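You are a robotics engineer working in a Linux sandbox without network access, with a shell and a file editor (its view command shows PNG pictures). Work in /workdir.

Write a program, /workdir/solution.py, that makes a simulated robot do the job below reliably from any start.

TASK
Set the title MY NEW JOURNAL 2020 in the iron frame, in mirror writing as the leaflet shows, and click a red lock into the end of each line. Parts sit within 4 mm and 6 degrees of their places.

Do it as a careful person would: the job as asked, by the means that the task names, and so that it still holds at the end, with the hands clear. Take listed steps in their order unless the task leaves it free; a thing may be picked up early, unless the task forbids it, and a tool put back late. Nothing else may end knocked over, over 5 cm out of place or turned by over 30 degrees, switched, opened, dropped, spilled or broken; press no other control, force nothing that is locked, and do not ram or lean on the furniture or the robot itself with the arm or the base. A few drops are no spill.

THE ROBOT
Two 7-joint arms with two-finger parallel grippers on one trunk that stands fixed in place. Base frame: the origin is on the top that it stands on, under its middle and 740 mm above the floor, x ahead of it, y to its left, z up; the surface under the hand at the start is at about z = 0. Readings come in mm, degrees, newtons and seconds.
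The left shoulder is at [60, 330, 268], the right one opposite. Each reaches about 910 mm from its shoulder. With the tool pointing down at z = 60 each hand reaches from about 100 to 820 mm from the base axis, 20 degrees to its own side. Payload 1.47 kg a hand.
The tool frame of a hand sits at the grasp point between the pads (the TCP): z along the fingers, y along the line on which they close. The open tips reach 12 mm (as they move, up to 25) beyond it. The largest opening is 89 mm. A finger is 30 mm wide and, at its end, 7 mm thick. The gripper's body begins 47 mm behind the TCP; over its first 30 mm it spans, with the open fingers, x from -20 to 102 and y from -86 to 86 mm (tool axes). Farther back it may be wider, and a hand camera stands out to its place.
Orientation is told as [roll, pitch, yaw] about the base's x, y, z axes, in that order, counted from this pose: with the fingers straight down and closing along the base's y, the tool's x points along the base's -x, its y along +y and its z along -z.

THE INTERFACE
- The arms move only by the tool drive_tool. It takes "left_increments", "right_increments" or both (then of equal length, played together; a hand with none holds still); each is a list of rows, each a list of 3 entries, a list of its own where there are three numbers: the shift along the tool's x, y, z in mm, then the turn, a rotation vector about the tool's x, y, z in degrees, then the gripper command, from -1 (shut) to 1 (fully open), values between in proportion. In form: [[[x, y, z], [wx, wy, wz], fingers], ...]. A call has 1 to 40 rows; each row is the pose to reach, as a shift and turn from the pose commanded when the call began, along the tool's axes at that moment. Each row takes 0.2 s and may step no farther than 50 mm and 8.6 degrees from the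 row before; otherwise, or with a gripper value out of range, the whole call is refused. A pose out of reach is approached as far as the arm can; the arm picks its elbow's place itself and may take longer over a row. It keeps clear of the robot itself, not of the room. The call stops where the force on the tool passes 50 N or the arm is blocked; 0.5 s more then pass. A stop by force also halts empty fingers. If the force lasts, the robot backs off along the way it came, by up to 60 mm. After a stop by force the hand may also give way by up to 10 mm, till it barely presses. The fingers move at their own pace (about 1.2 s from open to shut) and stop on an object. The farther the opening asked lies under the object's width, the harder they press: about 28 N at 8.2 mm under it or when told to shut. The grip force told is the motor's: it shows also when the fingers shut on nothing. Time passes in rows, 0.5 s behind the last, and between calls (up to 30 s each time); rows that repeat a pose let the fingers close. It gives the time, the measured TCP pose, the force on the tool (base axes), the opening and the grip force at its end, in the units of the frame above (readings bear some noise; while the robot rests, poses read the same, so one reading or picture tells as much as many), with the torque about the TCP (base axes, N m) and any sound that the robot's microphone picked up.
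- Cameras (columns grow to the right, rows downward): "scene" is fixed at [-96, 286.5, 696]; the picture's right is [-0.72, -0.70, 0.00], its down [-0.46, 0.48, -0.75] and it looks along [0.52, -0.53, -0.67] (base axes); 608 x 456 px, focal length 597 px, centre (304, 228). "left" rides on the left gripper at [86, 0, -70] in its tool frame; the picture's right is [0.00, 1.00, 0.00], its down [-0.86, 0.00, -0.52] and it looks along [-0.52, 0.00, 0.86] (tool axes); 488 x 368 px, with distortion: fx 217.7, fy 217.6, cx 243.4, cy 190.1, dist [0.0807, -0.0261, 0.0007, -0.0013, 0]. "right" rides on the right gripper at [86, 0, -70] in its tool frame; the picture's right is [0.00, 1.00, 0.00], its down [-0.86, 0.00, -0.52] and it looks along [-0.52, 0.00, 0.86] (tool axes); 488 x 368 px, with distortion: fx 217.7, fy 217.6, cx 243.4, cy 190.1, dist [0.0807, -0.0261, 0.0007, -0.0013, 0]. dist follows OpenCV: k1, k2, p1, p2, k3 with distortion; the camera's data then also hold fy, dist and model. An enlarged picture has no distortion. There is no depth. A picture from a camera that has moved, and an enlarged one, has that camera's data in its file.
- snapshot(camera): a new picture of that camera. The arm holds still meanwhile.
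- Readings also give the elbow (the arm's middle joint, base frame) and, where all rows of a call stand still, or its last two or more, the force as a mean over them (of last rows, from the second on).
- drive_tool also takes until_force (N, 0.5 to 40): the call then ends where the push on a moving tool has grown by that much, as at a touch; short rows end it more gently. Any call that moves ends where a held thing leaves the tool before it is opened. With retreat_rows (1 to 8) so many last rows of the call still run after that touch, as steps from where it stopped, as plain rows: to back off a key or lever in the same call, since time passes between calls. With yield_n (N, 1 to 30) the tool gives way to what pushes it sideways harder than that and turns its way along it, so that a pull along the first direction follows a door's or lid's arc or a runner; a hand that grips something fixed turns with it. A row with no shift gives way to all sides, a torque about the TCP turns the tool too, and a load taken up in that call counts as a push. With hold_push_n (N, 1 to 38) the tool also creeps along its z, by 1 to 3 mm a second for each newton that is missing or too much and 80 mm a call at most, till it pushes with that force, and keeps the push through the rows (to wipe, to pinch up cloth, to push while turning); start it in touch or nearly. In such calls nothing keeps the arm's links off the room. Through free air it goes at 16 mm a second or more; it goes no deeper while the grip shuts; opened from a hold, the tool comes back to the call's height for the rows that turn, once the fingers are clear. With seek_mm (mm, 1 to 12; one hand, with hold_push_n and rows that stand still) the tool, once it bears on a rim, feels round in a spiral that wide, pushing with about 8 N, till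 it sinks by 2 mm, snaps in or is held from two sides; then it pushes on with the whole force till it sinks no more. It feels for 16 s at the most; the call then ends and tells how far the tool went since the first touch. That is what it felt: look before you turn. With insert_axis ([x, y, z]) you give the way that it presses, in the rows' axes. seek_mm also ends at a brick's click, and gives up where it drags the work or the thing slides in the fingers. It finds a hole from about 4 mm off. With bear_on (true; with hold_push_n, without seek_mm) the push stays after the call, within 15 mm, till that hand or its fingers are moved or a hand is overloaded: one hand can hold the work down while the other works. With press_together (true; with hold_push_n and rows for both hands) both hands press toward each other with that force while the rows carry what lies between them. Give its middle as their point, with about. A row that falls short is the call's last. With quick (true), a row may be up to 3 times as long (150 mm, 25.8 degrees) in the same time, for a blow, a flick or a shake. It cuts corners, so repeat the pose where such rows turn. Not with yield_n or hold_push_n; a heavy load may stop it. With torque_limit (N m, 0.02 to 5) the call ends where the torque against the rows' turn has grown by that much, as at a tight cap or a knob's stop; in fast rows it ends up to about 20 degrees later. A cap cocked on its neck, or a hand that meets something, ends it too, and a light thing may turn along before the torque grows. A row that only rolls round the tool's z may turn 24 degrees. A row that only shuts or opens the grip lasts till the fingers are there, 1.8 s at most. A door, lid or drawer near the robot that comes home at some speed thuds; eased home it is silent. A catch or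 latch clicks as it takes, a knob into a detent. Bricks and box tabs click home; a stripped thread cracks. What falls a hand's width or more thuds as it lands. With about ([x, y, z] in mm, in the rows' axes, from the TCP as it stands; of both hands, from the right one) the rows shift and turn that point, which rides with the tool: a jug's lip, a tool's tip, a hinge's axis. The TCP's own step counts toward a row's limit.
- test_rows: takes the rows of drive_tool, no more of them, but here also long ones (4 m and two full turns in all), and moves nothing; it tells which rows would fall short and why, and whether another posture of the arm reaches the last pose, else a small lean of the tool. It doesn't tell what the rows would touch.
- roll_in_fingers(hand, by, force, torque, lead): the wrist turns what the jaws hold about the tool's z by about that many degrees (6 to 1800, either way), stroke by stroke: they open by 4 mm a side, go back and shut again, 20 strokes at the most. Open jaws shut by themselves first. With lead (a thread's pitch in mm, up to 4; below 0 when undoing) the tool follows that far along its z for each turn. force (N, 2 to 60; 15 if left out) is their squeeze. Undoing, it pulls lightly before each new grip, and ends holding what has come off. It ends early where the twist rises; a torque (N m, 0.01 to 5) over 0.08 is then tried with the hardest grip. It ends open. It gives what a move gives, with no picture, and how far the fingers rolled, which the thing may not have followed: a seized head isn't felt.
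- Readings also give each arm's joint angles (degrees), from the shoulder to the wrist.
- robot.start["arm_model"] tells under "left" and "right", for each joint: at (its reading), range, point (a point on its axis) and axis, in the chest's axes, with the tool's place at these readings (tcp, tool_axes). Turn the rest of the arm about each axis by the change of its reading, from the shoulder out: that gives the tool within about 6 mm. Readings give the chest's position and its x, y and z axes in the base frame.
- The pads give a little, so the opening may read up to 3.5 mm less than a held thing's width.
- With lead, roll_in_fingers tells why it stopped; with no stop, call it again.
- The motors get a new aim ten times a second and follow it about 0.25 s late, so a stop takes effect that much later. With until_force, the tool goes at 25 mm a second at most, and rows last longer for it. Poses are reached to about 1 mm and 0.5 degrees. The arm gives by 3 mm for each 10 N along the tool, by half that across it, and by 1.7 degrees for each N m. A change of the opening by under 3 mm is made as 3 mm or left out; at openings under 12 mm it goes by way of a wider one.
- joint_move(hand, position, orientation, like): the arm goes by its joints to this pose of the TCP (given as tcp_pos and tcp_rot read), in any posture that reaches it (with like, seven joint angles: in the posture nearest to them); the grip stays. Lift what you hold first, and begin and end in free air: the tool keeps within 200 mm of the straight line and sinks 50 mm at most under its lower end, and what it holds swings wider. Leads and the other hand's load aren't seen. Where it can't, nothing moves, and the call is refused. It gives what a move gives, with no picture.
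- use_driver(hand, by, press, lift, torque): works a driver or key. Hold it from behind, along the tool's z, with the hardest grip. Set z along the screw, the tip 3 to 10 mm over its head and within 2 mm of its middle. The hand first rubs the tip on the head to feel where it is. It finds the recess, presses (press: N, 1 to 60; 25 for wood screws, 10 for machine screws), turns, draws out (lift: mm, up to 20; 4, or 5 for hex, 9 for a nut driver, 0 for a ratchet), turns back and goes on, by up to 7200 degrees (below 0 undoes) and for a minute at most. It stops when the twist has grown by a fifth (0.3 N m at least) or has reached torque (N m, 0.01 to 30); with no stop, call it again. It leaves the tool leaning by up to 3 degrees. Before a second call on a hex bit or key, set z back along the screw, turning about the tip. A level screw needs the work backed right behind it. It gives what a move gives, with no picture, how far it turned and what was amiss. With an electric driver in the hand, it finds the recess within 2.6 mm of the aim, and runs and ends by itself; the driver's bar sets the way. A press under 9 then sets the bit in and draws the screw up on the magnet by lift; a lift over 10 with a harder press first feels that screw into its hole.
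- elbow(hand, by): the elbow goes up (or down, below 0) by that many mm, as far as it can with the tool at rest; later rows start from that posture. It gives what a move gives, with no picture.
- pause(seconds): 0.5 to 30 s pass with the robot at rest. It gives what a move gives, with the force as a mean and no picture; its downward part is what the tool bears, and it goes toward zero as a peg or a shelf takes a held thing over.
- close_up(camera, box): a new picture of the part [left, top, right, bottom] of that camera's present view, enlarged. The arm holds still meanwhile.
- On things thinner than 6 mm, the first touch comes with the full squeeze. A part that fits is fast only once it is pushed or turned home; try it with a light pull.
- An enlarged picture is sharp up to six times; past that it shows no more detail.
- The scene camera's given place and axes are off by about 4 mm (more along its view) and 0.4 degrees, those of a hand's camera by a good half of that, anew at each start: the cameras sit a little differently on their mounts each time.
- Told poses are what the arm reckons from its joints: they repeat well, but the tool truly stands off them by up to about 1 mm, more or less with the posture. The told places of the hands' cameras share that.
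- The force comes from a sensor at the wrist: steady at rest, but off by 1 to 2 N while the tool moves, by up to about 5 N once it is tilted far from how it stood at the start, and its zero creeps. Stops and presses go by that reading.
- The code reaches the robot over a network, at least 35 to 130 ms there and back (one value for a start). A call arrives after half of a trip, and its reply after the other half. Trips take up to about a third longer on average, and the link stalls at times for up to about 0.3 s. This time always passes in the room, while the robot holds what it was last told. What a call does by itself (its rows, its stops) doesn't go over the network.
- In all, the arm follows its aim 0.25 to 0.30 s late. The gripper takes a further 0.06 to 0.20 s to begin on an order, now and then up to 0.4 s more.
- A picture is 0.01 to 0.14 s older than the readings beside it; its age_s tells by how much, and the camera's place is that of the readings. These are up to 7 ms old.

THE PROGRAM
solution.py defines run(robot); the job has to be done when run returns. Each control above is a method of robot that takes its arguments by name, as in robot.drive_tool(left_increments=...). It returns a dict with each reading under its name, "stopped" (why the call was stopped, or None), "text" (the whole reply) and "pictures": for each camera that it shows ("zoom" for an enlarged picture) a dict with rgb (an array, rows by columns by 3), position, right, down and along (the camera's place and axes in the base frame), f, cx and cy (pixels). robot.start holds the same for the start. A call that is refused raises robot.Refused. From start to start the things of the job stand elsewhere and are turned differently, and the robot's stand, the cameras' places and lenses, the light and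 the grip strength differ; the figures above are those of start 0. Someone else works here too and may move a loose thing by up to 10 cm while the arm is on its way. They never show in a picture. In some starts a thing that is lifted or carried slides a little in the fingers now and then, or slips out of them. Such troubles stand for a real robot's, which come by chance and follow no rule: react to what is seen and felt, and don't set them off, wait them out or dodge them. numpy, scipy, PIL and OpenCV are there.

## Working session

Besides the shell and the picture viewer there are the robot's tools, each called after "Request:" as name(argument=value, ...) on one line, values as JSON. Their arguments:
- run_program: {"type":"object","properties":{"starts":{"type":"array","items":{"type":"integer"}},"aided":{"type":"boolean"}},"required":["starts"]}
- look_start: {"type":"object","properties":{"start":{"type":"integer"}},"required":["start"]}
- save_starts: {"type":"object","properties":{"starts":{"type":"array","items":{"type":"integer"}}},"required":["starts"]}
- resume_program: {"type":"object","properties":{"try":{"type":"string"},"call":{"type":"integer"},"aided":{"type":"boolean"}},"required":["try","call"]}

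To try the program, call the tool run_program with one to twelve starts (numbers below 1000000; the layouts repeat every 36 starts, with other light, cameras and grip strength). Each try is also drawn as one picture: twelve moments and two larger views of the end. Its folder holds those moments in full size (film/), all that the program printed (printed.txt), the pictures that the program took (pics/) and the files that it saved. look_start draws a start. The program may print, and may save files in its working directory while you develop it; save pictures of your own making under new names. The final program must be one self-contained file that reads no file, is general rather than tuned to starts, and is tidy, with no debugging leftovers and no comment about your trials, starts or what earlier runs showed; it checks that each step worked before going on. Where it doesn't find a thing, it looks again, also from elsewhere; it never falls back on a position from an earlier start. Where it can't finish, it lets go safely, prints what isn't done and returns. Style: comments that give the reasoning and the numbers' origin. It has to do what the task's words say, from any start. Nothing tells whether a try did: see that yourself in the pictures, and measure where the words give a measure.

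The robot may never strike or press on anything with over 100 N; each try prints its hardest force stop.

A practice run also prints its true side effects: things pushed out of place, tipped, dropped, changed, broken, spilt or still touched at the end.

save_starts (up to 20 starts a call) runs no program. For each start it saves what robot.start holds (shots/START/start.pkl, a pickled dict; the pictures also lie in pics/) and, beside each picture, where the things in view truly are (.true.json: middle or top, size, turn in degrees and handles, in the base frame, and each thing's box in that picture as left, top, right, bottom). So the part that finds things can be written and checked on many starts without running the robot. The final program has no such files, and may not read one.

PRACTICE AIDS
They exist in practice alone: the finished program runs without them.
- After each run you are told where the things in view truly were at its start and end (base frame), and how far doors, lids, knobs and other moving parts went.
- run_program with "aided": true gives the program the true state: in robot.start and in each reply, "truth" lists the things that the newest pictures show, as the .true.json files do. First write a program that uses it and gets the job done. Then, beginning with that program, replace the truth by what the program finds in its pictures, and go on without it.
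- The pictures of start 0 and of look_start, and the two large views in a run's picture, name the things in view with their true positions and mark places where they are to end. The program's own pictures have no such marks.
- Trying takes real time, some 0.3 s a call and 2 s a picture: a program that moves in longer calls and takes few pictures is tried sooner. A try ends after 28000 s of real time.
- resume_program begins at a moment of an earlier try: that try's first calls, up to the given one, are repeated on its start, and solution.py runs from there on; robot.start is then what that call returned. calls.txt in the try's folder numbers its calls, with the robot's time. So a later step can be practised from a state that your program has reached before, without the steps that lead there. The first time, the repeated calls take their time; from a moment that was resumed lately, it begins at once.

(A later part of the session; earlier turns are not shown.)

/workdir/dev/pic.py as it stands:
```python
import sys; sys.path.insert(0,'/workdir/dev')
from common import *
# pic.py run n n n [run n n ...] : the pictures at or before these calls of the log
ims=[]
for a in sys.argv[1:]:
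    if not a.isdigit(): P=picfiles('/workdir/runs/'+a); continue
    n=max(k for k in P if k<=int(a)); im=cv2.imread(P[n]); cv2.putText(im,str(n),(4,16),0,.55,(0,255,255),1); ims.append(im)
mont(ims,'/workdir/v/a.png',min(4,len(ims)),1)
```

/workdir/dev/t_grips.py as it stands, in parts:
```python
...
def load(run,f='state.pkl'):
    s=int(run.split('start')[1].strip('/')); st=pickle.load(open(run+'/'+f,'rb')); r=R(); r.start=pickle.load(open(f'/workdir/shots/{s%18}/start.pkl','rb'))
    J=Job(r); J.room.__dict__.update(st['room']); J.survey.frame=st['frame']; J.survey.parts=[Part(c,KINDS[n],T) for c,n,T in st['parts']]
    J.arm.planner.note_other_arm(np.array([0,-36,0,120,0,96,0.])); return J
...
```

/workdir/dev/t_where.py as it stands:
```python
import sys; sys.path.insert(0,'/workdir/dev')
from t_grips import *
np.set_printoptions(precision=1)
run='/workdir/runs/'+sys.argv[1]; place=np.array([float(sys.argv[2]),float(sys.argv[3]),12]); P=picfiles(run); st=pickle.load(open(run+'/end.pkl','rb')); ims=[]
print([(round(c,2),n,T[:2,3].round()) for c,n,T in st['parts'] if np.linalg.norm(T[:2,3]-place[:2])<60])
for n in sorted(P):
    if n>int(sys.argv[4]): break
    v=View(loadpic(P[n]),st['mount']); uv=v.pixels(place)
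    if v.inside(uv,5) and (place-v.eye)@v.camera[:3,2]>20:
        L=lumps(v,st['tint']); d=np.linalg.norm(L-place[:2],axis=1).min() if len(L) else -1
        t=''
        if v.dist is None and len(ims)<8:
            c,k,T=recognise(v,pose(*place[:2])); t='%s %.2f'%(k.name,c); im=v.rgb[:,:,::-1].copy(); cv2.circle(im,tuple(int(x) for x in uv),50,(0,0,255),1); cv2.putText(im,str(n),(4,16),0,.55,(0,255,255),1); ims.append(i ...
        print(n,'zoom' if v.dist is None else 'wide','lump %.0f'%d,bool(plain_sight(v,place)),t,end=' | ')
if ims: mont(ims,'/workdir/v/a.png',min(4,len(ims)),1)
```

Request:
run_program(starts=[2,3,6,7,8,9,10,11])

```text
start 2: the program ran to its end; ended at 1250 s after 838 calls; force stops 0; side effects: none; picture: runs/017_start2/film.png
truly, at the start (base frame, mm): iron type frame middle [325.0, -120.0, 9.0], turned -90.0 degrees; letter m block middle [228.0, -342.0, 12.0], turned -78.0 degrees; letter y block middle [45.0, -96.0, 12.0], turned -138.0 degrees; star block middle [267.0, -432.0, 12.0], turned -113.0 degrees; letter n block middle [440.0, -22.0, 12.0], turned -133.0 degrees; letter e block middle [328.0, 39.0, 12.0], turned -101.0 degrees; letter w block middle [490.0, -383.0, 12.0], turned 120.0 degrees; letter j block middle [198.0, -83.0, 12.0], turned -169.0 degrees; letter o block middle [237.0, 131.0, 12.0], turned -26.0 degrees; letter u block middle [264.0, -275.0, 12.0], turned -26.0 degrees; letter r block middle [438.0, -164.0, 12.0], turned 58.0 degrees; letter n block middle [432.0, 176.0, 12.0], turned -58.0 degrees; letter a block middle [434.0, -385.0, 12.0], turned 7.0 degrees; letter l block middle [332.0, -263.0, 12.0], turned -110.0 degrees; figure two block middle [208.0, -212.0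, 12.0], turned 109.0 degrees; figure nought block middle [391.0, -301.0, 12.0], turned 106.0 degrees
truly, at the end (base frame, mm): iron type frame middle [325.0, -120.0, 9.0], turned -90.0 degrees; letter m block middle [372.0, -184.0, 20.0], turned -90.0 degrees; letter y block middle [372.0, -162.0, 20.0], turned -90.0 degrees; star block middle [372.0, -141.0, 20.0], turned -90.0 degrees; letter n block middle [372.0, -121.0, 20.0], turned 90.0 degrees; letter e block middle [372.0, -101.0, 20.0], turned -90.0 degrees; letter w block middle [372.0, -77.0, 20.0], turned -90.0 degrees; letter j block middle [325.0, -190.0, 20.0], turned -90.0 degrees; letter o block middle [325.0, -171.0, 20.0], turned 90.0 degrees; letter u block middle [325.0, -150.0, 20.0], turned -90.0 degrees; letter r block middle [325.0, -130.0, 20.0], turned -90.0 degrees; letter n block middle [325.0, -109.0, 20.0], turned 90.0 degrees; letter a block middle [325.0, -89.0, 20.0], turned -90.0 degrees; letter l block middle [325.0, -69.0, 20.0], turned -90.0 degrees; figure two block middle [278.0, -117.0, 20.0], turned -90.0 degrees; figure nought block middle [278.0, -142.0, 20.0], turned 90.0 degrees
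calls 838 real 1088 s cpu 97

start 3: the program ran to its end; ended at 731 s after 485 calls; force stops 0; side effects: none; picture: runs/017_start3/film.png
truly, at the start (base frame, mm): iron type frame middle [375.0, -170.0, 9.0], turned -90.0 degrees; letter m block middle [377.0, -333.0, 12.0], turned -134.0 degrees; letter y block middle [215.0, -438.0, 12.0], turned 116.0 degrees; star block middle [433.0, -465.0, 12.0], turned 49.0 degrees; letter n block middle [411.0, 38.0, 12.0], turned 13.0 degrees; letter e block middle [250.0, -4.0, 12.0], turned -171.0 degrees; letter w block middle [251.0, -136.0, 12.0], turned 76.0 degrees; letter j block middle [108.0, -154.0, 12.0], turned 154.0 degrees; letter o block middle [193.0, -188.0, 12.0], turned -15.0 degrees; letter u block middle [395.0, -417.0, 12.0], turned 137.0 degrees; letter r block middle [240.0, -73.0, 12.0], turned -124.0 degrees; letter n block middle [248.0, 79.0, 12.0], turned 178.0 degrees; letter a block middle [375.0, -478.0, 12.0], turned -122.0 degrees; letter l block middle [201.0, -131.0, 12.0], turned 49.0 degrees; figure two block middle [454.0, -309.0, 12.0], turned 68.0 degrees; figure nought block middle [452.0, -372.0, 12.0], turned 166.0 degrees
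truly, at the end (base frame, mm): iron type frame middle [375.0, -170.0, 9.0], turned -90.0 degrees; letter m block middle [422.0, -234.0, 20.0], turned -90.0 degrees; letter y block middle [422.0, -212.0, 20.0], turned -90.0 degrees; star block middle [422.0, -191.0, 20.0], turned -90.0 degrees; letter n block middle [422.0, -171.0, 20.0], turned -90.0 degrees; letter e block middle [422.0, -152.0, 20.0], turned -90.0 degrees; letter w block middle [422.0, -126.0, 20.0], turned -90.0 degrees; letter j block middle [375.0, -240.0, 20.0], turned -90.0 degrees; letter o block middle [375.0, -221.0, 20.0], turned 90.0 degrees; letter u block middle [375.0, -200.0, 20.0], turned -90.0 degrees; letter r block middle [375.0, -180.0, 20.0], turned -90.0 degrees; letter n block middle [375.0, -159.0, 20.0], turned 90.0 degrees; letter a block middle [375.0, -139.0, 20.0], turned -90.0 degrees; letter l block middle [375.0, -119.0, 20.0], turned -90.0 degrees; figure two block middle [328.0, -216.0, 20.0], turned -90.0 degrees; figure nought block middle [328.0, -192.0, 20.0], turned 90.0 degrees
TROUBLE Y 76 it is no longer where it was seen
TROUBLE 0 482 found no way to reach it
TROUBLE 0 482 found no way to reach it
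TROUBLE 0 482 found no way to reach it
TROUBLE 0 482 found no way to reach it
TROUBLE 0 482 found no way to reach it
TROUBLE 0 482 found no way to reach it
TROUBLE 0 482 found no way to reach it
TROUBLE 0 482 found no way to reach it
TROUBLE 0 482 found no way to reach it
TROUBLE 0 482 found no way to reach it
TROUBLE 0 482 found no way to reach it
TROUBLE 0 482 found no way to reach it
Not done from 0 on: found no way to reach it
calls 485 real 663 s cpu 48

start 6: the program ran to its end; ended at 1013 s after 724 calls; force stops 0; side effects: none; picture: runs/017_start6/film.png
truly, at the start (base frame, mm): iron type frame middle [362.0, -152.0, 9.0], turned 105.0 degrees; letter m block middle [204.0, 172.0, 12.0], turned 135.0 degrees; letter y block middle [481.0, -316.0, 12.0], turned -15.0 degrees; star block middle [289.0, -468.0, 12.0], turned -36.0 degrees; letter n block middle [547.0, 138.0, 12.0], turned 49.0 degrees; letter e block middle [358.0, 106.0, 12.0], turned -97.0 degrees; letter w block middle [153.0, -185.0, 12.0], turned 159.0 degrees; letter j block middle [103.0, -109.0, 12.0], turned -67.0 degrees; letter o block middle [139.0, -53.0, 12.0], turned -164.0 degrees; letter u block middle [434.0, -403.0, 12.0], turned 147.0 degrees; letter r block middle [463.0, 77.0, 12.0], turned -70.0 degrees; letter n block middle [243.0, -317.0, 12.0], turned 111.0 degrees; letter a block middle [306.0, -314.0, 12.0], turned -42.0 degrees; letter l block middle [371.0, -407.0, 12.0], turned -1.0 degrees; figure two block middle [181.0, -435.0, 12.0], turned 179.0 degrees; figure nought block middle [393.0, -346.0, 12.0], turned 97.0 degrees
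truly, at the end (base frame, mm): iron type frame middle [362.0, -152.0, 9.0], turned 105.0 degrees; letter m block middle [300.0, -102.0, 20.0], turned 105.0 degrees; letter y block middle [306.0, -123.0, 20.0], turned 105.0 degrees; star block middle [311.0, -143.0, 20.0], turned -75.0 degrees; letter n block middle [365.0, -162.0, 20.0], turned 105.0 degrees; letter e block middle [321.0, -182.0, 20.0], turned 104.0 degrees; letter w block middle [327.0, -205.0, 20.0], turned 104.0 degrees; letter j block middle [344.0, -84.0, 20.0], turned 105.0 degrees; letter o block middle [349.0, -103.0, 20.0], turned -75.0 degrees; letter u block middle [355.0, -123.0, 20.0], turned 105.0 degrees; letter r block middle [359.0, -142.0, 20.0], turned 105.0 degrees; letter n block middle [316.0, -163.0, 20.0], turned -76.0 degrees; letter a block middle [370.0, -182.0, 20.0], turned 105.0 degrees; letter l block middle [375.0, -201.0, 20.0], turned 105.0 degrees; figure two block middle [408.0, -142.0, 20.0], turned 104.0 degrees; figure nought block middle [402.0, -119.0, 20.0], turned -76.0 degrees
TROUBLE J 289 it stuck on its way along the channel
TROUBLE J 302 it stuck on its way along the channel
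calls 724 real 909 s cpu 58

start 7: the program ran to its end; ended at 937 s after 660 calls; force stops 0; side effects: none; picture: runs/017_start7/film.png
truly, at the start (base frame, mm): iron type frame middle [344.0, -130.0, 9.0], turned -89.0 degrees; letter m block middle [216.0, -136.0, 12.0], turned -55.0 degrees; letter y block middle [431.0, -264.0, 12.0], turned -4.0 degrees; star block middle [339.0, -357.0, 12.0], turned 84.0 degrees; letter n block middle [527.0, 156.0, 12.0], turned -145.0 degrees; letter e block middle [212.0, 5.0, 12.0], turned -81.0 degrees; letter w block middle [158.0, 28.0, 12.0], turned -138.0 degrees; letter j block middle [203.0, 137.0, 12.0], turned 111.0 degrees; letter o block middle [108.0, -71.0, 12.0], turned 65.0 degrees; letter u block middle [429.0, -319.0, 12.0], turned -152.0 degrees; letter r block middle [463.0, 39.0, 12.0], turned -43.0 degrees; letter n block middle [432.0, 130.0, 12.0], turned -40.0 degrees; letter a block middle [212.0, -276.0, 12.0], turned -15.0 degrees; figure two block middle [152.0, -191.0, 12.0], turned -151.0 degrees; figure nought block middle [433.0, -413.0, 12.0], turned 20.0 degrees; figure two block middle [162.0, -25.0, 12.0], turned -127.0 degrees
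truly, at the end (base frame, mm): iron type frame middle [344.0, -130.0, 9.0], turned -89.0 degrees; letter m block middle [392.0, -193.0, 20.0], turned -89.0 degrees; letter y block middle [392.0, -171.0, 20.0], turned -89.0 degrees; star block middle [392.0, -150.0, 20.0], turned 91.0 degrees; letter n block middle [344.0, -119.0, 20.0], turned 91.0 degrees; letter e block middle [391.0, -110.0, 20.0], turned -89.0 degrees; letter w block middle [390.0, -86.0, 20.0], turned -89.0 degrees; letter j block middle [345.0, -199.0, 20.0], turned -89.0 degrees; letter o block middle [345.0, -180.0, 20.0], turned 91.0 degrees; letter u block middle [345.0, -160.0, 20.0], turned -89.0 degrees; letter r block middle [344.0, -139.0, 20.0], turned -89.0 degrees; letter n block middle [391.0, -129.0, 20.0], turned 91.0 degrees; letter a block middle [343.0, -98.0, 20.0], turned -89.0 degrees; letter l block middle [343.0, -79.0, 20.0], turned -89.0 degrees; figure two block middle [298.0, -177.0, 20.0], turned -89.0 degrees; figure nought block middle [298.0, -153.0, 20.0], turned -89.0 degrees
TROUBLE U 271 it has slid in the fingers
TROUBLE U 281 it has been moved
calls 660 real 863 s cpu 49

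start 8: the program ran to its end; ended at 972 s after 677 calls; force stops 0; side effects: none; picture: runs/017_start8/film.png
truly, at the start (base frame, mm): iron type frame middle [351.0, -147.0, 9.0], turned -92.0 degrees; letter m block middle [109.0, -122.0, 12.0], turned 17.0 degrees; letter y block middle [474.0, -134.0, 12.0], turned 111.0 degrees; star block middle [143.0, -196.0, 12.0], turned -138.0 degrees; letter n block middle [353.0, -10.0, 12.0], turned 4.0 degrees; letter e block middle [498.0, 155.0, 12.0], turned -176.0 degrees; letter w block middle [413.0, -454.0, 12.0], turned -15.0 degrees; letter j block middle [237.0, 21.0, 12.0], turned -46.0 degrees; letter o block middle [200.0, -179.0, 12.0], turned -13.0 degrees; letter u block middle [261.0, -452.0, 12.0], turned -155.0 degrees; letter r block middle [380.0, 89.0, 12.0], turned 15.0 degrees; letter n block middle [104.0, 36.0, 12.0], turned -42.0 degrees; letter a block middle [399.0, -291.0, 12.0], turned -142.0 degrees; letter l block middle [143.0, -66.0, 12.0], turned 8.0 degrees; figure two block middle [180.0, -343.0, 12.0], turned -130.0 degrees; figure nought block middle [430.0, -390.0, 12.0], turned 142.0 degrees
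truly, at the end (base frame, mm): iron type frame middle [351.0, -147.0, 9.0], turned -92.0 degrees; letter m block middle [395.0, -213.0, 20.0], turned -92.0 degrees; letter y block middle [396.0, -192.0, 20.0], turned -92.0 degrees; star block middle [397.0, -171.0, 20.0], turned -92.0 degrees; letter n block middle [398.0, -150.0, 20.0], turned -92.0 degrees; letter e block middle [399.0, -131.0, 20.0], turned -92.0 degrees; letter w block middle [400.0, -107.0, 20.0], turned -92.0 degrees; letter j block middle [348.0, -217.0, 20.0], turned -92.0 degrees; letter o block middle [349.0, -198.0, 20.0], turned 88.0 degrees; letter u block middle [350.0, -177.0, 20.0], turned -92.0 degrees; letter r block middle [350.0, -157.0, 20.0], turned -92.0 degrees; letter n block middle [351.0, -137.0, 20.0], turned -92.0 degrees; letter a block middle [352.0, -116.0, 20.0], turned -92.0 degrees; letter l block middle [353.0, -96.0, 20.0], turned -92.0 degrees; figure two block middle [302.0, -192.0, 20.0], turned -92.0 degrees; figure nought block middle [303.0, -167.0, 20.0], turned 88.0 degrees
TROUBLE * 130 it has slid in the fingers
TROUBLE O 272 it is no longer where it was seen
calls 677 real 868 s cpu 48

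start 9: the program ran to its end; ended at 1095 s after 736 calls; force stops 0; side effects: none; picture: runs/017_start9/film.png
truly, at the start (base frame, mm): iron type frame middle [341.0, -129.0, 9.0], turned -90.0 degrees; letter m block middle [398.0, 183.0, 12.0], turned -11.0 degrees; letter y block middle [216.0, 29.0, 12.0], turned -112.0 degrees; star block middle [263.0, -402.0, 12.0], turned -160.0 degrees; letter n block middle [311.0, 56.0, 12.0], turned -143.0 degrees; letter e block middle [183.0, -69.0, 12.0], turned -170.0 degrees; letter j block middle [183.0, -263.0, 12.0], turned -1.0 degrees; letter o block middle [116.0, -61.0, 12.0], turned -175.0 degrees; letter u block middle [443.0, -309.0, 12.0], turned 72.0 degrees; letter r block middle [235.0, 136.0, 12.0], turned 105.0 degrees; letter n block middle [392.0, 124.0, 12.0], turned 99.0 degrees; letter a block middle [513.0, -363.0, 12.0], turned 0.0 degrees; letter l block middle [334.0, -388.0, 12.0], turned 0.0 degrees; figure two block middle [455.0, -427.0, 12.0], turned -96.0 degrees; figure nought block middle [343.0, -305.0, 12.0], turned 136.0 degrees; figure two block middle [134.0, 186.0, 12.0], turned -151.0 degrees
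truly, at the end (base frame, mm): iron type frame middle [341.0, -129.0, 9.0], turned -90.0 degrees; letter m block middle [388.0, -193.0, 20.0], turned -90.0 degrees; letter y block middle [388.0, -171.0, 20.0], turned -90.0 degrees; star block middle [388.0, -150.0, 20.0], turned -90.0 degrees; letter n block middle [388.0, -130.0, 20.0], turned 90.0 degrees; letter e block middle [388.0, -111.0, 20.0], turned -90.0 degrees; letter w block middle [388.0, -86.0, 20.0], turned -90.0 degrees; letter j block middle [341.0, -199.0, 20.0], turned -90.0 degrees; letter o block middle [341.0, -180.0, 20.0], turned -90.0 degrees; letter u block middle [341.0, -159.0, 20.0], turned -90.0 degrees; letter r block middle [341.0, -139.0, 20.0], turned -90.0 degrees; letter n block middle [341.0, -118.0, 20.0], turned -90.0 degrees; letter a block middle [341.0, -98.0, 20.0], turned -90.0 degrees; letter l block middle [341.0, -78.0, 20.0], turned -90.0 degrees; figure two block middle [294.0, -175.0, 20.0], turned -90.0 degrees; figure nought block middle [294.0, -151.0, 20.0], turned 90.0 degrees
TROUBLE A 392 it is no longer where it was seen
TROUBLE # 691 it has slid in the fingers
calls 736 real 977 s cpu 65

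start 10: the program ran to its end; ended at 173 s after 126 calls; force stops 0; side effects: none; picture: runs/017_start10/film.png
truly, at the start (base frame, mm): iron type frame middle [375.0, -270.0, 9.0], turned -90.0 degrees; letter m block middle [233.0, -211.0, 12.0], turned -3.0 degrees; star block middle [346.0, -506.0, 12.0], turned -37.0 degrees; letter n block middle [419.0, 11.0, 12.0], turned -161.0 degrees; letter e block middle [128.0, 17.0, 12.0], turned -108.0 degrees; letter w block middle [328.0, -430.0, 12.0], turned -125.0 degrees; letter j block middle [189.0, -141.0, 12.0], turned -130.0 degrees; letter o block middle [235.0, -17.0, 12.0], turned 115.0 degrees; letter u block middle [438.0, -428.0, 12.0], turned 54.0 degrees; letter r block middle [456.0, -53.0, 12.0], turned -131.0 degrees; letter n block middle [195.0, -290.0, 12.0], turned -69.0 degrees; letter l block middle [127.0, -203.0, 12.0], turned 129.0 degrees; figure two block middle [236.0, -437.0, 12.0], turned -35.0 degrees; figure nought block middle [492.0, -286.0, 12.0], turned 149.0 degrees; figure two block middle [181.0, -191.0, 12.0], turned -55.0 degrees; figure nought block middle [393.0, -580.0, 12.0], turned 65.0 degrees
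truly, at the end (base frame, mm): iron type frame middle [375.0, -270.0, 9.0], turned -90.0 degrees; letter m block middle [422.0, -333.0, 20.0], turned -90.0 degrees; letter y block middle [429.0, -491.0, 12.0], turned -24.0 degrees; star block middle [346.0, -506.0, 12.0], turned -37.0 degrees; letter n block middle [419.0, 11.0, 12.0], turned -161.0 degrees; letter e block middle [128.0, 17.0, 12.0], turned -108.0 degrees; letter w block middle [328.0, -430.0, 12.0], turned -125.0 degrees; letter j block middle [189.0, -141.0, 12.0], turned -130.0 degrees; letter o block middle [235.0, -17.0, 12.0], turned 115.0 degrees; letter u block middle [438.0, -428.0, 12.0], turned 54.0 degrees; letter r block middle [456.0, -53.0, 12.0], turned -131.0 degrees; letter n block middle [195.0, -290.0, 12.0], turned -69.0 degrees; letter a block middle [241.0, -567.0, 12.0], turned 82.0 degrees; letter l block middle [127.0, -203.0, 12.0], turned 129.0 degrees; figure two block middle [236.0, -437.0, 12.0], turned -35.0 degrees; figure nought block middle [492.0, -286.0, 12.0], turned 149.0 degrees
TROUBLE Y 118 the part slipped out of the fingers
Not done from Y on: the part slipped out of the fingers
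calls 126 real 176 s cpu 27

start 11: the program ran to its end; ended at 543 s after 367 calls; force stops 0; side effects: none; picture: runs/017_start11/film.png
truly, at the start (base frame, mm): iron type frame middle [375.0, -170.0, 9.0], turned -90.0 degrees; letter m block middle [153.0, -67.0, 12.0], turned -2.0 degrees; letter y block middle [151.0, -267.0, 12.0], turned -132.0 degrees; star block middle [321.0, -1.0, 12.0], turned -133.0 degrees; letter n block middle [363.0, -328.0, 12.0], turned 26.0 degrees; letter e block middle [182.0, 17.0, 12.0], turned -116.0 degrees; letter w block middle [96.0, -190.0, 12.0], turned 73.0 degrees; letter j block middle [205.0, -247.0, 12.0], turned 118.0 degrees; letter o block middle [293.0, -428.0, 12.0], turned -74.0 degrees; letter u block middle [469.0, -469.0, 12.0], turned 65.0 degrees; letter r block middle [421.0, -7.0, 12.0], turned 1.0 degrees; letter n block middle [446.0, 128.0, 12.0], turned 136.0 degrees; letter a block middle [560.0, -387.0, 12.0], turned -81.0 degrees; letter l block middle [283.0, -302.0, 12.0], turned 21.0 degrees; figure two block middle [189.0, -317.0, 12.0], turned -140.0 degrees; figure nought block middle [364.0, -422.0, 12.0], turned -97.0 degrees
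truly, at the end (base frame, mm): iron type frame middle [375.0, -170.0, 9.0], turned -90.0 degrees; letter m block middle [422.0, -234.0, 20.0], turned -90.0 degrees; letter y block middle [422.0, -212.0, 20.0], turned -90.0 degrees; star block middle [422.0, -191.0, 20.0], turned 90.0 degrees; letter n block middle [422.0, -171.0, 20.0], turned 90.0 degrees; letter e block middle [422.0, -151.0, 20.0], turned -90.0 degrees; letter w block middle [422.0, -127.0, 20.0], turned -90.0 degrees; letter j block middle [375.0, -240.0, 20.0], turned -90.0 degrees; letter o block middle [375.0, -221.0, 20.0], turned 90.0 degrees; letter u block middle [375.0, -200.0, 20.0], turned -90.0 degrees; letter r block middle [375.0, -179.0, 20.0], turned -90.0 degrees; letter n block middle [415.0, 97.0, 12.0], turned 131.0 degrees; letter a block middle [560.0, -387.0, 12.0], turned -81.0 degrees; letter l block middle [283.0, -302.0, 12.0], turned 21.0 degrees; figure two block middle [189.0, -317.0, 12.0], turned -140.0 degrees; figure nought block middle [364.0, -422.0, 12.0], turned -97.0 degrees
TROUBLE N 359 the part slipped out of the fingers
Not done from N on: the part slipped out of the fingers
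calls 367 real 489 s cpu 40
```

```bash
cd /workdir; for r in 10 11; do grep -B5 -A4 "slipped out" runs/017_start$r/log.txt | cut -c1-260 | sed -E 's/ d?q\[[^]]*\]//g'; done; for r in 7 8 9; do grep -B1 "has slid" runs/017_start$r/log.txt | head -1; done; grep -B14 "stuck on" runs/017_start6/log.txt | head -15 | cut -c1-150 | sed -E 's/ d?q\[[^]]*\]//g'; python3 dev/pic.py 017_start10 120 123 017_start11 361 364 017_start7 271 017_start8 130 017_start9 691 017_start6 281
```

```text
114 drive t158 [417.9,-502.4,68.4] [0.0,0.0,158.5] F[-0.4,-0.1,-0.1] w38.8 by[0.1,0.2,12.0]
115 drive t162 [418.5,-503.0,36.8] [0.0,0.0,158.5] F[-0.2,0.1,-0.2] w38.8 by[-0.0,0.0,32.0]
116 drive t163 [418.5,-502.9,36.8] [0.0,0.0,158.5] F[-0.2,0.0,-0.1] w25.8 by[-0.0,0.0,-0.0]
117 drive t164 [418.2,-502.4,80.8] [0.0,0.0,158.5] F[-0.3,-0.1,-0.3] w25.8 by[-0.0,0.0,-44.0]
118 joint t166 [427.4,-468.7,80.5] [0.0,0.0,149.0] F[1.1,2.6,-0.3] w0.0 STOP stopped (right hand): the held thing left the tool; the commanded pose is now the measured one
   # TROUBLE Y the part slipped out of the fingers
119 pause t167 [426.0,-472.4,80.6] [0.1,0.0,148.7] F[-0.3,0.1,0.0] w0.0
120 snaps
121 drive t168 [425.9,-472.0,160.7] [0.0,0.1,148.7] F[-0.4,-0.2,-0.4] w0.0 by[-0.0,0.0,-80.0]
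122 pause t169 [425.8,-472.2,160.1] [0.0,0.0,148.7] F[-0.4,-0.1,-0.2] w0.0
355 drive t529 [439.9,119.7,63.0] [0.1,-0.1,-133.6] F[0.2,0.4,-0.3] w28.1 by[-0.8,1.3,12.0]
356 drive t533 [439.5,120.2,31.0] [0.1,-0.1,-133.6] F[0.0,0.5,-0.1] w28.1 by[-0.0,0.0,32.0]
357 drive t534 [439.6,120.3,31.2] [0.1,-0.1,-133.6] F[0.2,0.3,0.1] w19.6 by[-0.0,0.0,-0.0]
358 drive t535 [439.6,119.8,75.0] [0.1,-0.2,-133.6] F[0.1,0.3,-0.6] w16.8 by[-0.0,0.0,-44.0]
359 joint t536 [439.7,119.9,75.2] [0.1,-0.1,-133.6] F[0.0,0.2,-0.3] w0.0 STOP stopped (right hand): the held thing left the tool; the commanded pose is now the measured one
   # TROUBLE N the part slipped out of the fingers
360 pause t537 [439.7,119.9,75.1] [0.1,-0.1,-133.6] F[0.0,0.2,-0.3] w0.0
361 snaps
362 drive t539 [439.5,119.3,154.8] [0.1,-0.1,-133.6] F[0.1,0.2,-0.4] w0.0 by[-0.1,0.1,-80.0]
363 pause t540 [439.6,119.6,154.7] [0.1,-0.1,-133.6] F[0.0,0.4,-0.4] w0.0
   # held 0.64 [-7.7 -1.2  6. ] [0. 4. 0.]
   # held 0.79 [ 0.5 -0.2 -3.6] [-0.  2.  0.]
   # held 0.69 [-1.3 -0.2 -2.9] [-0.  3. -0.]
   # frame 0.89 [-0.  -0.  -0.4]
   # seen [-0.5 -1.1  1.3] -0.2
282 drive t389 [348.9,-95.9,55.2] [0.0,0.2,104.5] F[-0.6,-0.4,0.5] w26.0 by[-0.7,0.5,25.7]
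283 drive t390 [348.8,-96.0,55.2] [0.0,0.2,104.4] F[-0.4,0.0,0.0] w26.0 by[-0.0,0.0,8.0] STOP touch
   # down 0 0 19.9
284 drive t391 [348.8,-96.0,55.2] [0.0,0.2,104.4] F[-0.2,-0.1,0.2] w26.0 by[0.0,-0.7,0.4]
285 drive t392 [348.8,-96.0,55.1] [0.0,0.2,104.4] F[-0.1,-0.2,0.2] w26.0 by[-0.0,0.0,8.0] STOP touch
   # down 0 -0.7 19.8
286 drive t393 [348.4,-95.8,55.1] [0.0,0.2,104.4] F[-0.2,-0.1,-0.3] w26.0 by[-0.0,1.4,0.3]
287 drive t396 [348.0,-95.9,46.7] [-0.1,0.2,104.4] F[-0.1,-0.1,-0.2] w26.0 by[-0.0,0.0,8.0]
   # down 0 0.7 11.5
288 drive t398 [347.5,-94.0,46.8] [-0.1,0.2,104.5] F[0.3,-0.7,-0.2] w26.0 by[-11.0,-0.0,-0.0] STOP touch
289 drive t399 [347.5,-94.0,46.8] [-0.1,0.2,104.4] F[0.3,-0.6,-0.5] w26.0 by[-8.8,-0.0,-0.0] STOP touch
   # slid -3.8
   # TROUBLE J it stuck on its way along the channel
```

View /workdir/v/a.png

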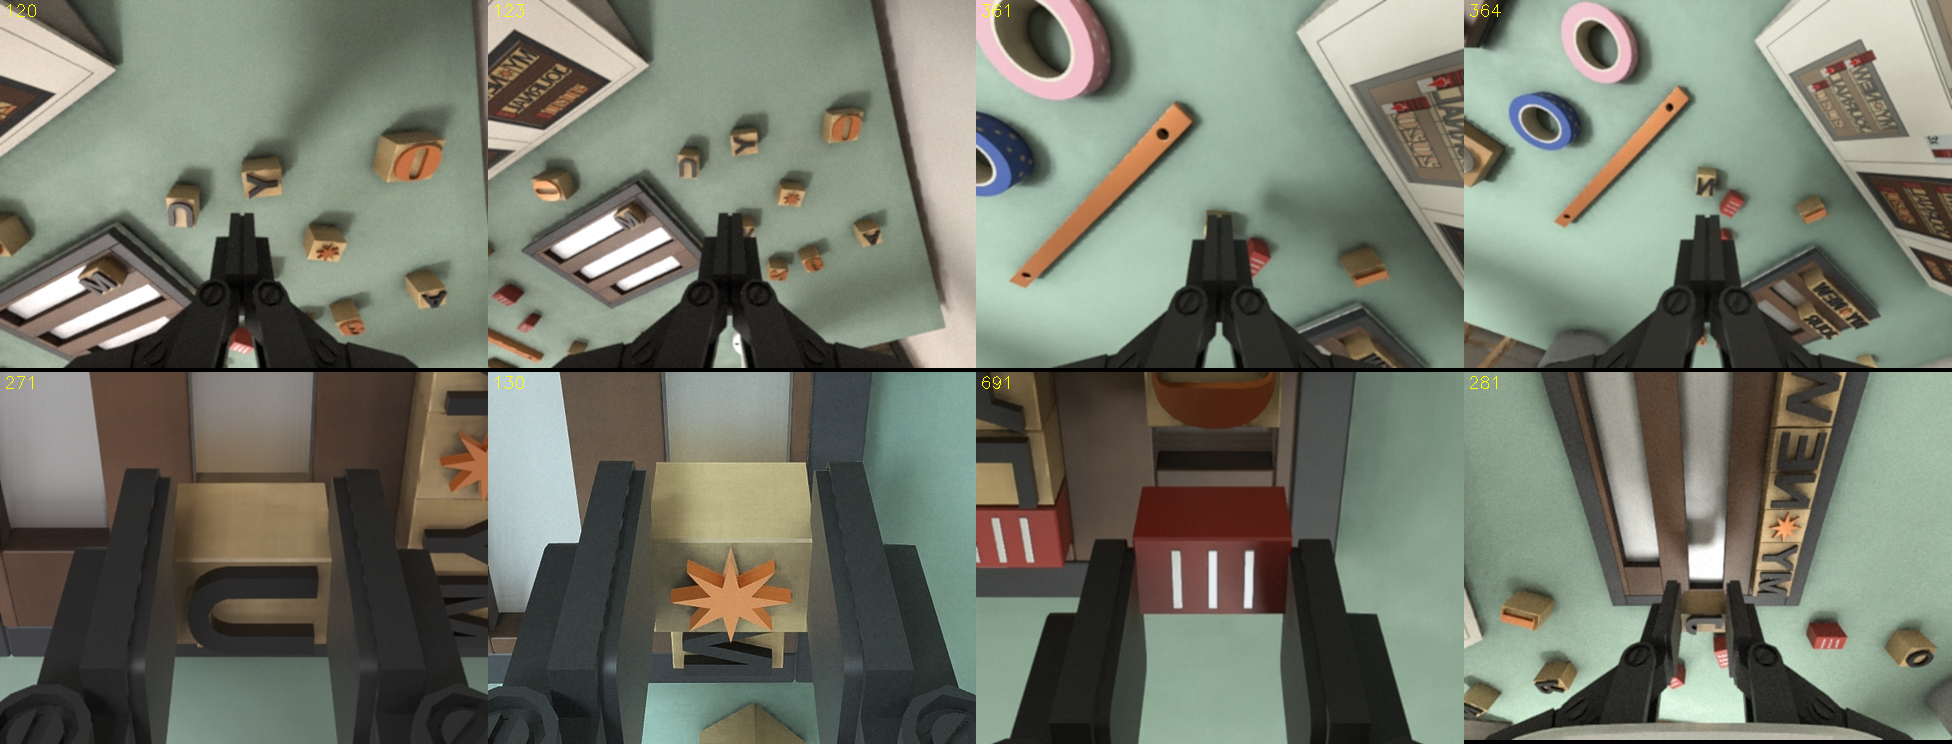

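```bash
cd /workdir; grep -E "^(278|28[2-9]|29[0-9]|30[0-2]) " runs/017_start6/log.txt | awk '{$2="";$5="";print}' | cut -c1-170 | head -19; python3 - <<'E'
import pickle,numpy as np
st=pickle.load(open('runs/017_start3/end.pkl','rb')); print([(round(c,2),n,T[:2,3].round(),round(np.degrees(np.arctan2(T[1,0],T[0,0])))) for c,n,T in st['parts']])
E
python3 dev/t_where.py 017_start3 45 65 70 | cut -c1-600; grep -c . runs/017_start2/log.txt; grep -n "PART M" runs/017_start*/log.txt | cut -d: -f1,2 | tr '\n' ' '
```

```text
278  t385 [350.0,-96.8,80.9]  F[-0.5,-0.2,-0.4] w26.0 q[39,-3,0,148,0,35,114] dq[-5,0,5,0,0,0,0]
282  t389 [348.9,-95.9,55.2]  F[-0.6,-0.4,0.5] w26.0 by[-0.7,0.5,25.7] q[34,1,5,149,0,30,115]
283  t390 [348.8,-96.0,55.2]  F[-0.4,0.0,0.0] w26.0 by[-0.0,0.0,8.0] q[34,1,5,149,0,30,115] STOP touch
284  t391 [348.8,-96.0,55.2]  F[-0.2,-0.1,0.2] w26.0 by[0.0,-0.7,0.4] q[34,1,5,149,0,30,115]
285  t392 [348.8,-96.0,55.1]  F[-0.1,-0.2,0.2] w26.0 by[-0.0,0.0,8.0] q[34,1,5,149,0,30,115] STOP touch
286  t393 [348.4,-95.8,55.1]  F[-0.2,-0.1,-0.3] w26.0 by[-0.0,1.4,0.3] q[34,1,5,149,0,30,115]
287  t396 [348.0,-95.9,46.7]  F[-0.1,-0.1,-0.2] w26.0 by[-0.0,0.0,8.0] q[34,2,5,149,-1,28,115]
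288  t398 [347.5,-94.0,46.8]  F[0.3,-0.7,-0.2] w26.0 by[-11.0,-0.0,-0.0] q[34,2,5,149,-1,28,116] STOP touch
289  t399 [347.5,-94.0,46.8]  F[0.3,-0.6,-0.5] w26.0 by[-8.8,-0.0,-0.0] q[34,2,5,149,-1,28,116] STOP touch
290  t400 [347.0,-94.3,80.2]  F[-0.1,-0.3,-0.6] w26.0 by[0.1,-0.1,-33.7] q[34,-3,6,148,0,35,115]
291  t401 [349.0,-96.2,80.2]  F[-0.3,-0.1,-0.6] w26.0 q[39,-3,0,148,0,35,114] dq[-5,0,5,0,0,0,0]
292  t402 [348.9,-96.1,80.2]  F[-0.2,-0.1,-0.4] w26.0
293    
294    
295  t405 [348.5,-96.2,54.7]  F[-0.2,-0.2,0.1] w26.0 by[-0.8,0.7,25.7] q[34,1,5,149,0,30,115]
296  t406 [348.5,-96.2,54.8]  F[-0.3,-0.4,0.1] w26.0 by[-0.0,0.0,8.0] q[34,1,5,149,-1,30,115] STOP touch
297  t407 [348.5,-96.2,54.8]  F[-0.3,-0.4,0.1] w26.0 by[0.0,-0.7,-0.0] q[34,1,5,149,0,30,115]
298  t408 [348.6,-96.1,54.9]  F[-0.4,-0.1,0.3] w26.0 by[-0.0,0.0,8.0] q[34,1,5,149,0,30,115] STOP touch
299  t409 [347.9,-95.8,54.7]  F[0.5,-0.4,-0.2] w26.0 by[-0.0,1.4,0.1] q[34,1,6,149,-1,30,115]
[(0.79, '#', array([309.,  35.]), 168), (0.82, '#', array([312., -34.]), 83), (0.77, '#', array([ 254., -284.]), 161), (0.63, '1', array([482., -14.]), -101), (0.57, '9', array([ 231., -385.]), -92), (0.26, 'L', array([450., 172.]), 90), (0.15, '1', array([268., 168.]), -89), (0.17, '1', array([448., 252.]), -89), (0.66, '0', array([ 111., -256.]), 174)]
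[]
10 wide lump 143 False  | 13 wide lump 210 False  | 35 wide lump 53 False  | 42 zoom lump 55 False 1 0.27 | 
1021
runs/017_start10/log.txt:59 runs/017_start11/log.txt:66 runs/017_start2/log.txt:98 runs/017_start3/log.txt:55 runs/017_start6/log.txt:74 runs/017_start7/log.txt:51 runs/017_start8/log.txt:49 runs/017_start9/log.txt:64 
```

View /workdir/v/a.png

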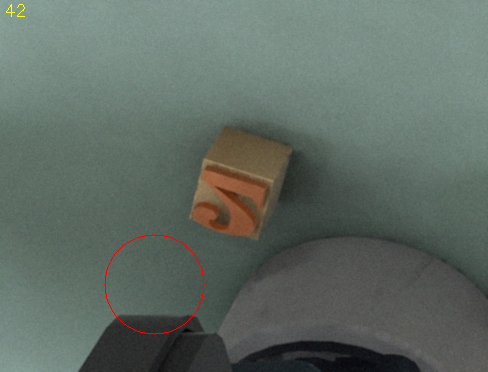

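```bash
cd /workdir; ls; wc -l src/* dev/*; cat src/00_head* src/10_vision_core*
```

```text
dev
pics
runs
shots
solution.py
src
start0
v
    14 src/00_head.py
   170 src/10_vision_core.py
   200 src/20_parts.py
    87 src/25_frame.py
    70 src/30_room.py
   136 src/40_arm.py
   121 src/45_routes.py
   167 src/50_motion.py
   243 src/60_survey.py
   202 src/70_hands.py
   215 src/80_job.py
    13 dev/NOTES.md
    31 dev/armfit.py
     8 dev/build.py
    18 dev/cam.py
    23 dev/common.py
    41 dev/framefit.py
    13 dev/kin.py
    41 dev/log_tail.py
    13 dev/mont.py
     8 dev/pic.py
    27 dev/poly.py
     3 dev/summ.sh
    14 dev/survey_main.py
    13 dev/t_cal.py
     7 dev/t_cover.py
    25 dev/t_grips.py
    23 dev/t_hand.py
    19 dev/t_hover.py
    17 dev/t_ik.py
    20 dev/t_inset.py
    19 dev/t_inset2.py
    23 dev/t_legs.py
    15 dev/t_park.py
    17 dev/t_recog.py
    17 dev/t_room.py
    16 dev/t_seat.py
    14 dev/t_state.py
    15 dev/t_where.py
    41 dev/trace.py
    64 dev/xlib.py
    48 dev/xlib2.py
  2291 total
import collections
import contextlib
import copy
import functools
import itertools

import cv2
import numpy as np
from scipy.ndimage import (distance_transform_edt, grey_closing, maximum_filter, maximum_filter1d,
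                           minimum_filter1d)
from scipy.optimize import least_squares
from scipy.sparse.csgraph import dijkstra
from scipy.spatial.transform import Rotation

# ---------------------------------------------------------------- geometry

def pose(x=0.0, y=0.0, z=0.0, yaw=0.0, pitch=0.0, roll=0.0):
    """4x4 matrix of a place (mm) and a turn (degrees)."""
    (cy, cp, cr), (sy, sp, sr) = (f(np.radians([yaw, pitch, roll])) for f in (np.cos, np.sin))
    return np.array([[cy * cp, cy * sp * sr - sy * cr, cy * sp * cr + sy * sr, x],
                     [sy * cp, sy * sp * sr + cy * cr, sy * sp * cr - cy * sr, y],
                     [-sp, cp * sr, cp * cr, z],
                     [0.0, 0.0, 0.0, 1.0]])


def moved(T, points):
    return np.asarray(points, float) @ T[:3, :3].T + T[:3, 3]


def yaw_of(T):
    return float(np.degrees(np.arctan2(T[1, 0], T[0, 0])))


def wrap(angle, period=360.0):
    return (angle + period / 2) % period - period / 2


def corners(low, high):
    return np.array(list(itertools.product(*zip(low, high))), float)


# "Hand" poses have z up along the wrist and x away from the camera, so that their roll, pitch
# and yaw are the numbers the robot tells. FLIP takes them to the tool's own axes and back.
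FLIP = np.diag([-1.0, 1.0, -1.0, 1.0])


def hand_pose(reading, side="right"):
    return pose(*reading[side + "_tcp_pos"], *reading[side + "_tcp_rot"][::-1])


# ---------------------------------------------------------------- pictures

# The hand camera as the robot's description gives it: 86 mm out, 70 mm back, leaning in by 31 deg.
CAMERA_ON_HAND = FLIP @ np.array([[0, -0.8552, -0.5182, 86], [1, 0, 0, 0],
                                  [0, -0.5182, 0.8552, -70], [0, 0, 0, 1]])


class View:
    """A picture with its camera. For a hand camera, `hand` is where the hand was and `mount`
    (shift and turn in the camera's axes) is how far the camera sits off its told place."""

    def __init__(self, picture, mount=None):
        self.rgb = picture["rgb"]
        self.size = np.array(self.rgb.shape[1::-1])
        self.focal = np.array([picture["f"], picture.get("fy", picture["f"])], float)
        self.centre = np.array([picture["cx"], picture["cy"]], float) - 0.5   # pixel middles
        self.dist = picture.get("dist")
        self.told = np.eye(4)
        self.told[:3] = np.array([picture[k] for k in ("right", "down", "along", "position")]).T
        self.hand = self.told @ np.linalg.inv(CAMERA_ON_HAND)
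        self.remount(mount)
        self.blurred = {}

    def remount(self, mount):
        self.camera = self.told if mount is None else self.told @ pose(*mount)
        self.eye = self.camera[:3, 3]
        return self

    def from_hand(self, hand):
        """The same camera as an enlarged picture has it, without distortion, for a hand there."""
        view = copy.copy(self)
        view.hand, view.told, view.dist = hand, hand @ CAMERA_ON_HAND, None
        return view.remount(None)

    def pixels(self, points):
        v = (np.asarray(points, float) - self.eye) @ self.camera[:3, :3]
        xy = v[..., :2] / np.maximum(v[..., 2:], 1e-3)
        if self.dist is not None:
            k1, k2, p1, p2 = self.dist[:4]
            x, y = xy[..., 0], xy[..., 1]
            r = np.minimum(x * x + y * y, 2.5)       # the polynomial folds back farther out
            s = 1 + k1 * r + k2 * r * r
            xy = np.stack([x * s + 2 * p1 * x * y + p2 * (r + 2 * x * x),
                           y * s + 2 * p2 * x * y + p1 * (r + 2 * y * y)], -1)
        return xy * self.focal + self.centre

    def inside(self, uv, border=3):
        return np.all((uv >= border) & (uv <= self.size - 1 - border), axis=-1)

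    def scale(self, point):
        """Pixels a millimetre at that point."""
        return self.focal[0] / max((np.asarray(point) - self.eye) @ self.camera[:3, 2], 1.0)

    def tones(self, blur):
        """The smoothed picture as brightness and two colour differences."""
        blur = round(max(blur, 0.5), 1)
        if blur not in self.blurred:
            r, g, b = cv2.split(cv2.GaussianBlur(self.rgb.astype(np.float32), (0, 0), blur))
            self.blurred[blur] = cv2.merge([(r + g + b) / 3, 1.5 * (r - g), g - b])
        return self.blurred[blur]

    def cover(self, solids, grow=2):
        """Mask of the pixels that these convex solids (arrays of corners) hide."""
        mask = np.zeros(self.rgb.shape[:2], np.uint8)
        for solid in solids:
            if np.min((solid - self.eye) @ self.camera[:3, 2]) > 20:    # else beside or behind the camera
                cv2.fillConvexPoly(mask, cv2.convexHull(self.pixels(solid).round().astype(np.int32)), 1)
        return cv2.dilate(mask, np.ones((2 * grow + 1,) * 2, np.uint8))


def lookup(image, uv):
    """Bilinear values of the image at an array (rows x columns x 2) of pixel places."""
    uv = np.clip(uv, -1e4, 1e4).astype(np.float32)
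    return cv2.remap(image, uv[..., 0], uv[..., 1], cv2.INTER_LINEAR, borderMode=cv2.BORDER_REPLICATE)


def along(segments, spacing):
    """Points spread over segments (n x 2 x 3) and the direction of the segment at each."""
    points, tangents = [], []
    for a, b in np.asarray(segments, float):
        length = np.linalg.norm(b - a)
        n = max(1, round(length / spacing))
        points.append(a + np.outer((np.arange(n) + 0.5) / n, b - a))
        tangents.append(np.tile((b - a) / length, (n, 1)))
    return np.concatenate(points), np.concatenate(tangents)


def fit_edges(shots, to_pixels, guess, spread, reaches):
    """Pull a wire model onto the edges in some pictures (Gauss-Newton with Cauchy weights).

    shots: (view, model points, their tangents, pixels a mm); to_pixels(params, view, points)
    projects the model; spread: how far each parameter is expected to be off the guess; reaches:
    how far (mm) to search for an edge in each round. Gives the parameters and the share of
    model points that end on an edge."""
    guess, spread = np.array(guess, float), np.array(spread, float)
    params, support = guess.copy(), 0.0
    for reach in reaches:
        slopes, gaps, weights, widths = [], [], [], []
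        for view, points, tangents, scale in shots:
            if not len(points):
                continue
            uv = to_pixels(params, view, points)
            t = to_pixels(params, view, points + 0.1 * tangents) - uv
            normal = t[:, ::-1] * [1, -1] / (np.linalg.norm(t, axis=1, keepdims=True) + 1e-9)
            half = max(reach * scale, 2.0)
            steps = np.linspace(-half, half, 25)
            image = view.tones(min(half / 6, 2.5))
            line = uv[:, None] + steps[:, None] * normal[:, None]
            across = max(1.0, half / 12) * normal[:, None]
            ahead, behind = lookup(image, line + across), lookup(image, line - across)
            strength = np.linalg.norm(ahead - behind, axis=2) / (ahead[..., :1].mean(axis=1) + 12)
            # The nearer of two like edges wins; a parabola gives its place between the steps.
            best = np.clip(np.argmax(np.sqrt(strength) * np.exp(-0.5 * (steps / half) ** 2)
                                     * (strength >= maximum_filter1d(strength, 3, axis=1)), axis=1), 1, 23)
            a, b, c = (strength[np.arange(len(uv)), best + k] for k in (-1, 0, 1))
            offset = np.clip(0.5 * (a - c) / np.minimum(a - 2 * b + c, -1e-6), -1, 1)
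            found = (b >= a) & (b >= c) & view.inside(uv)
            nudged = [to_pixels(params + d, view, points) - uv for d in 0.02 * np.eye(len(params))]
            slopes.append(np.einsum("knd,nd->nk", nudged, normal) / 0.02 / scale)
            gaps.append((steps[best] + offset * half / 12) / scale)
            weights.append(found * np.clip((b - 0.02) / 0.12, 0, 1))    # 0.02: grain; 0.14: clear
            widths.append(np.full(len(uv), half / scale / 3))
        if not slopes:
            break
        slope, gap, weight, width = (np.concatenate(v) for v in (slopes, gaps, weights, widths))
        step = np.zeros(len(params))
        for _ in range(4):
            miss = (gap - slope @ step) / width
            w = weight / (1 + miss ** 2) / (2 * width) ** 2
            step = np.linalg.solve(slope.T @ (slope * w[:, None]) + np.diag(spread ** -2.0),
                                   slope.T @ (w * gap) + (guess - params) / spread ** 2)
        params += step
        support = float(np.mean(np.sqrt(weight) * (np.abs(miss) < 1.5)))
    return params, support
```

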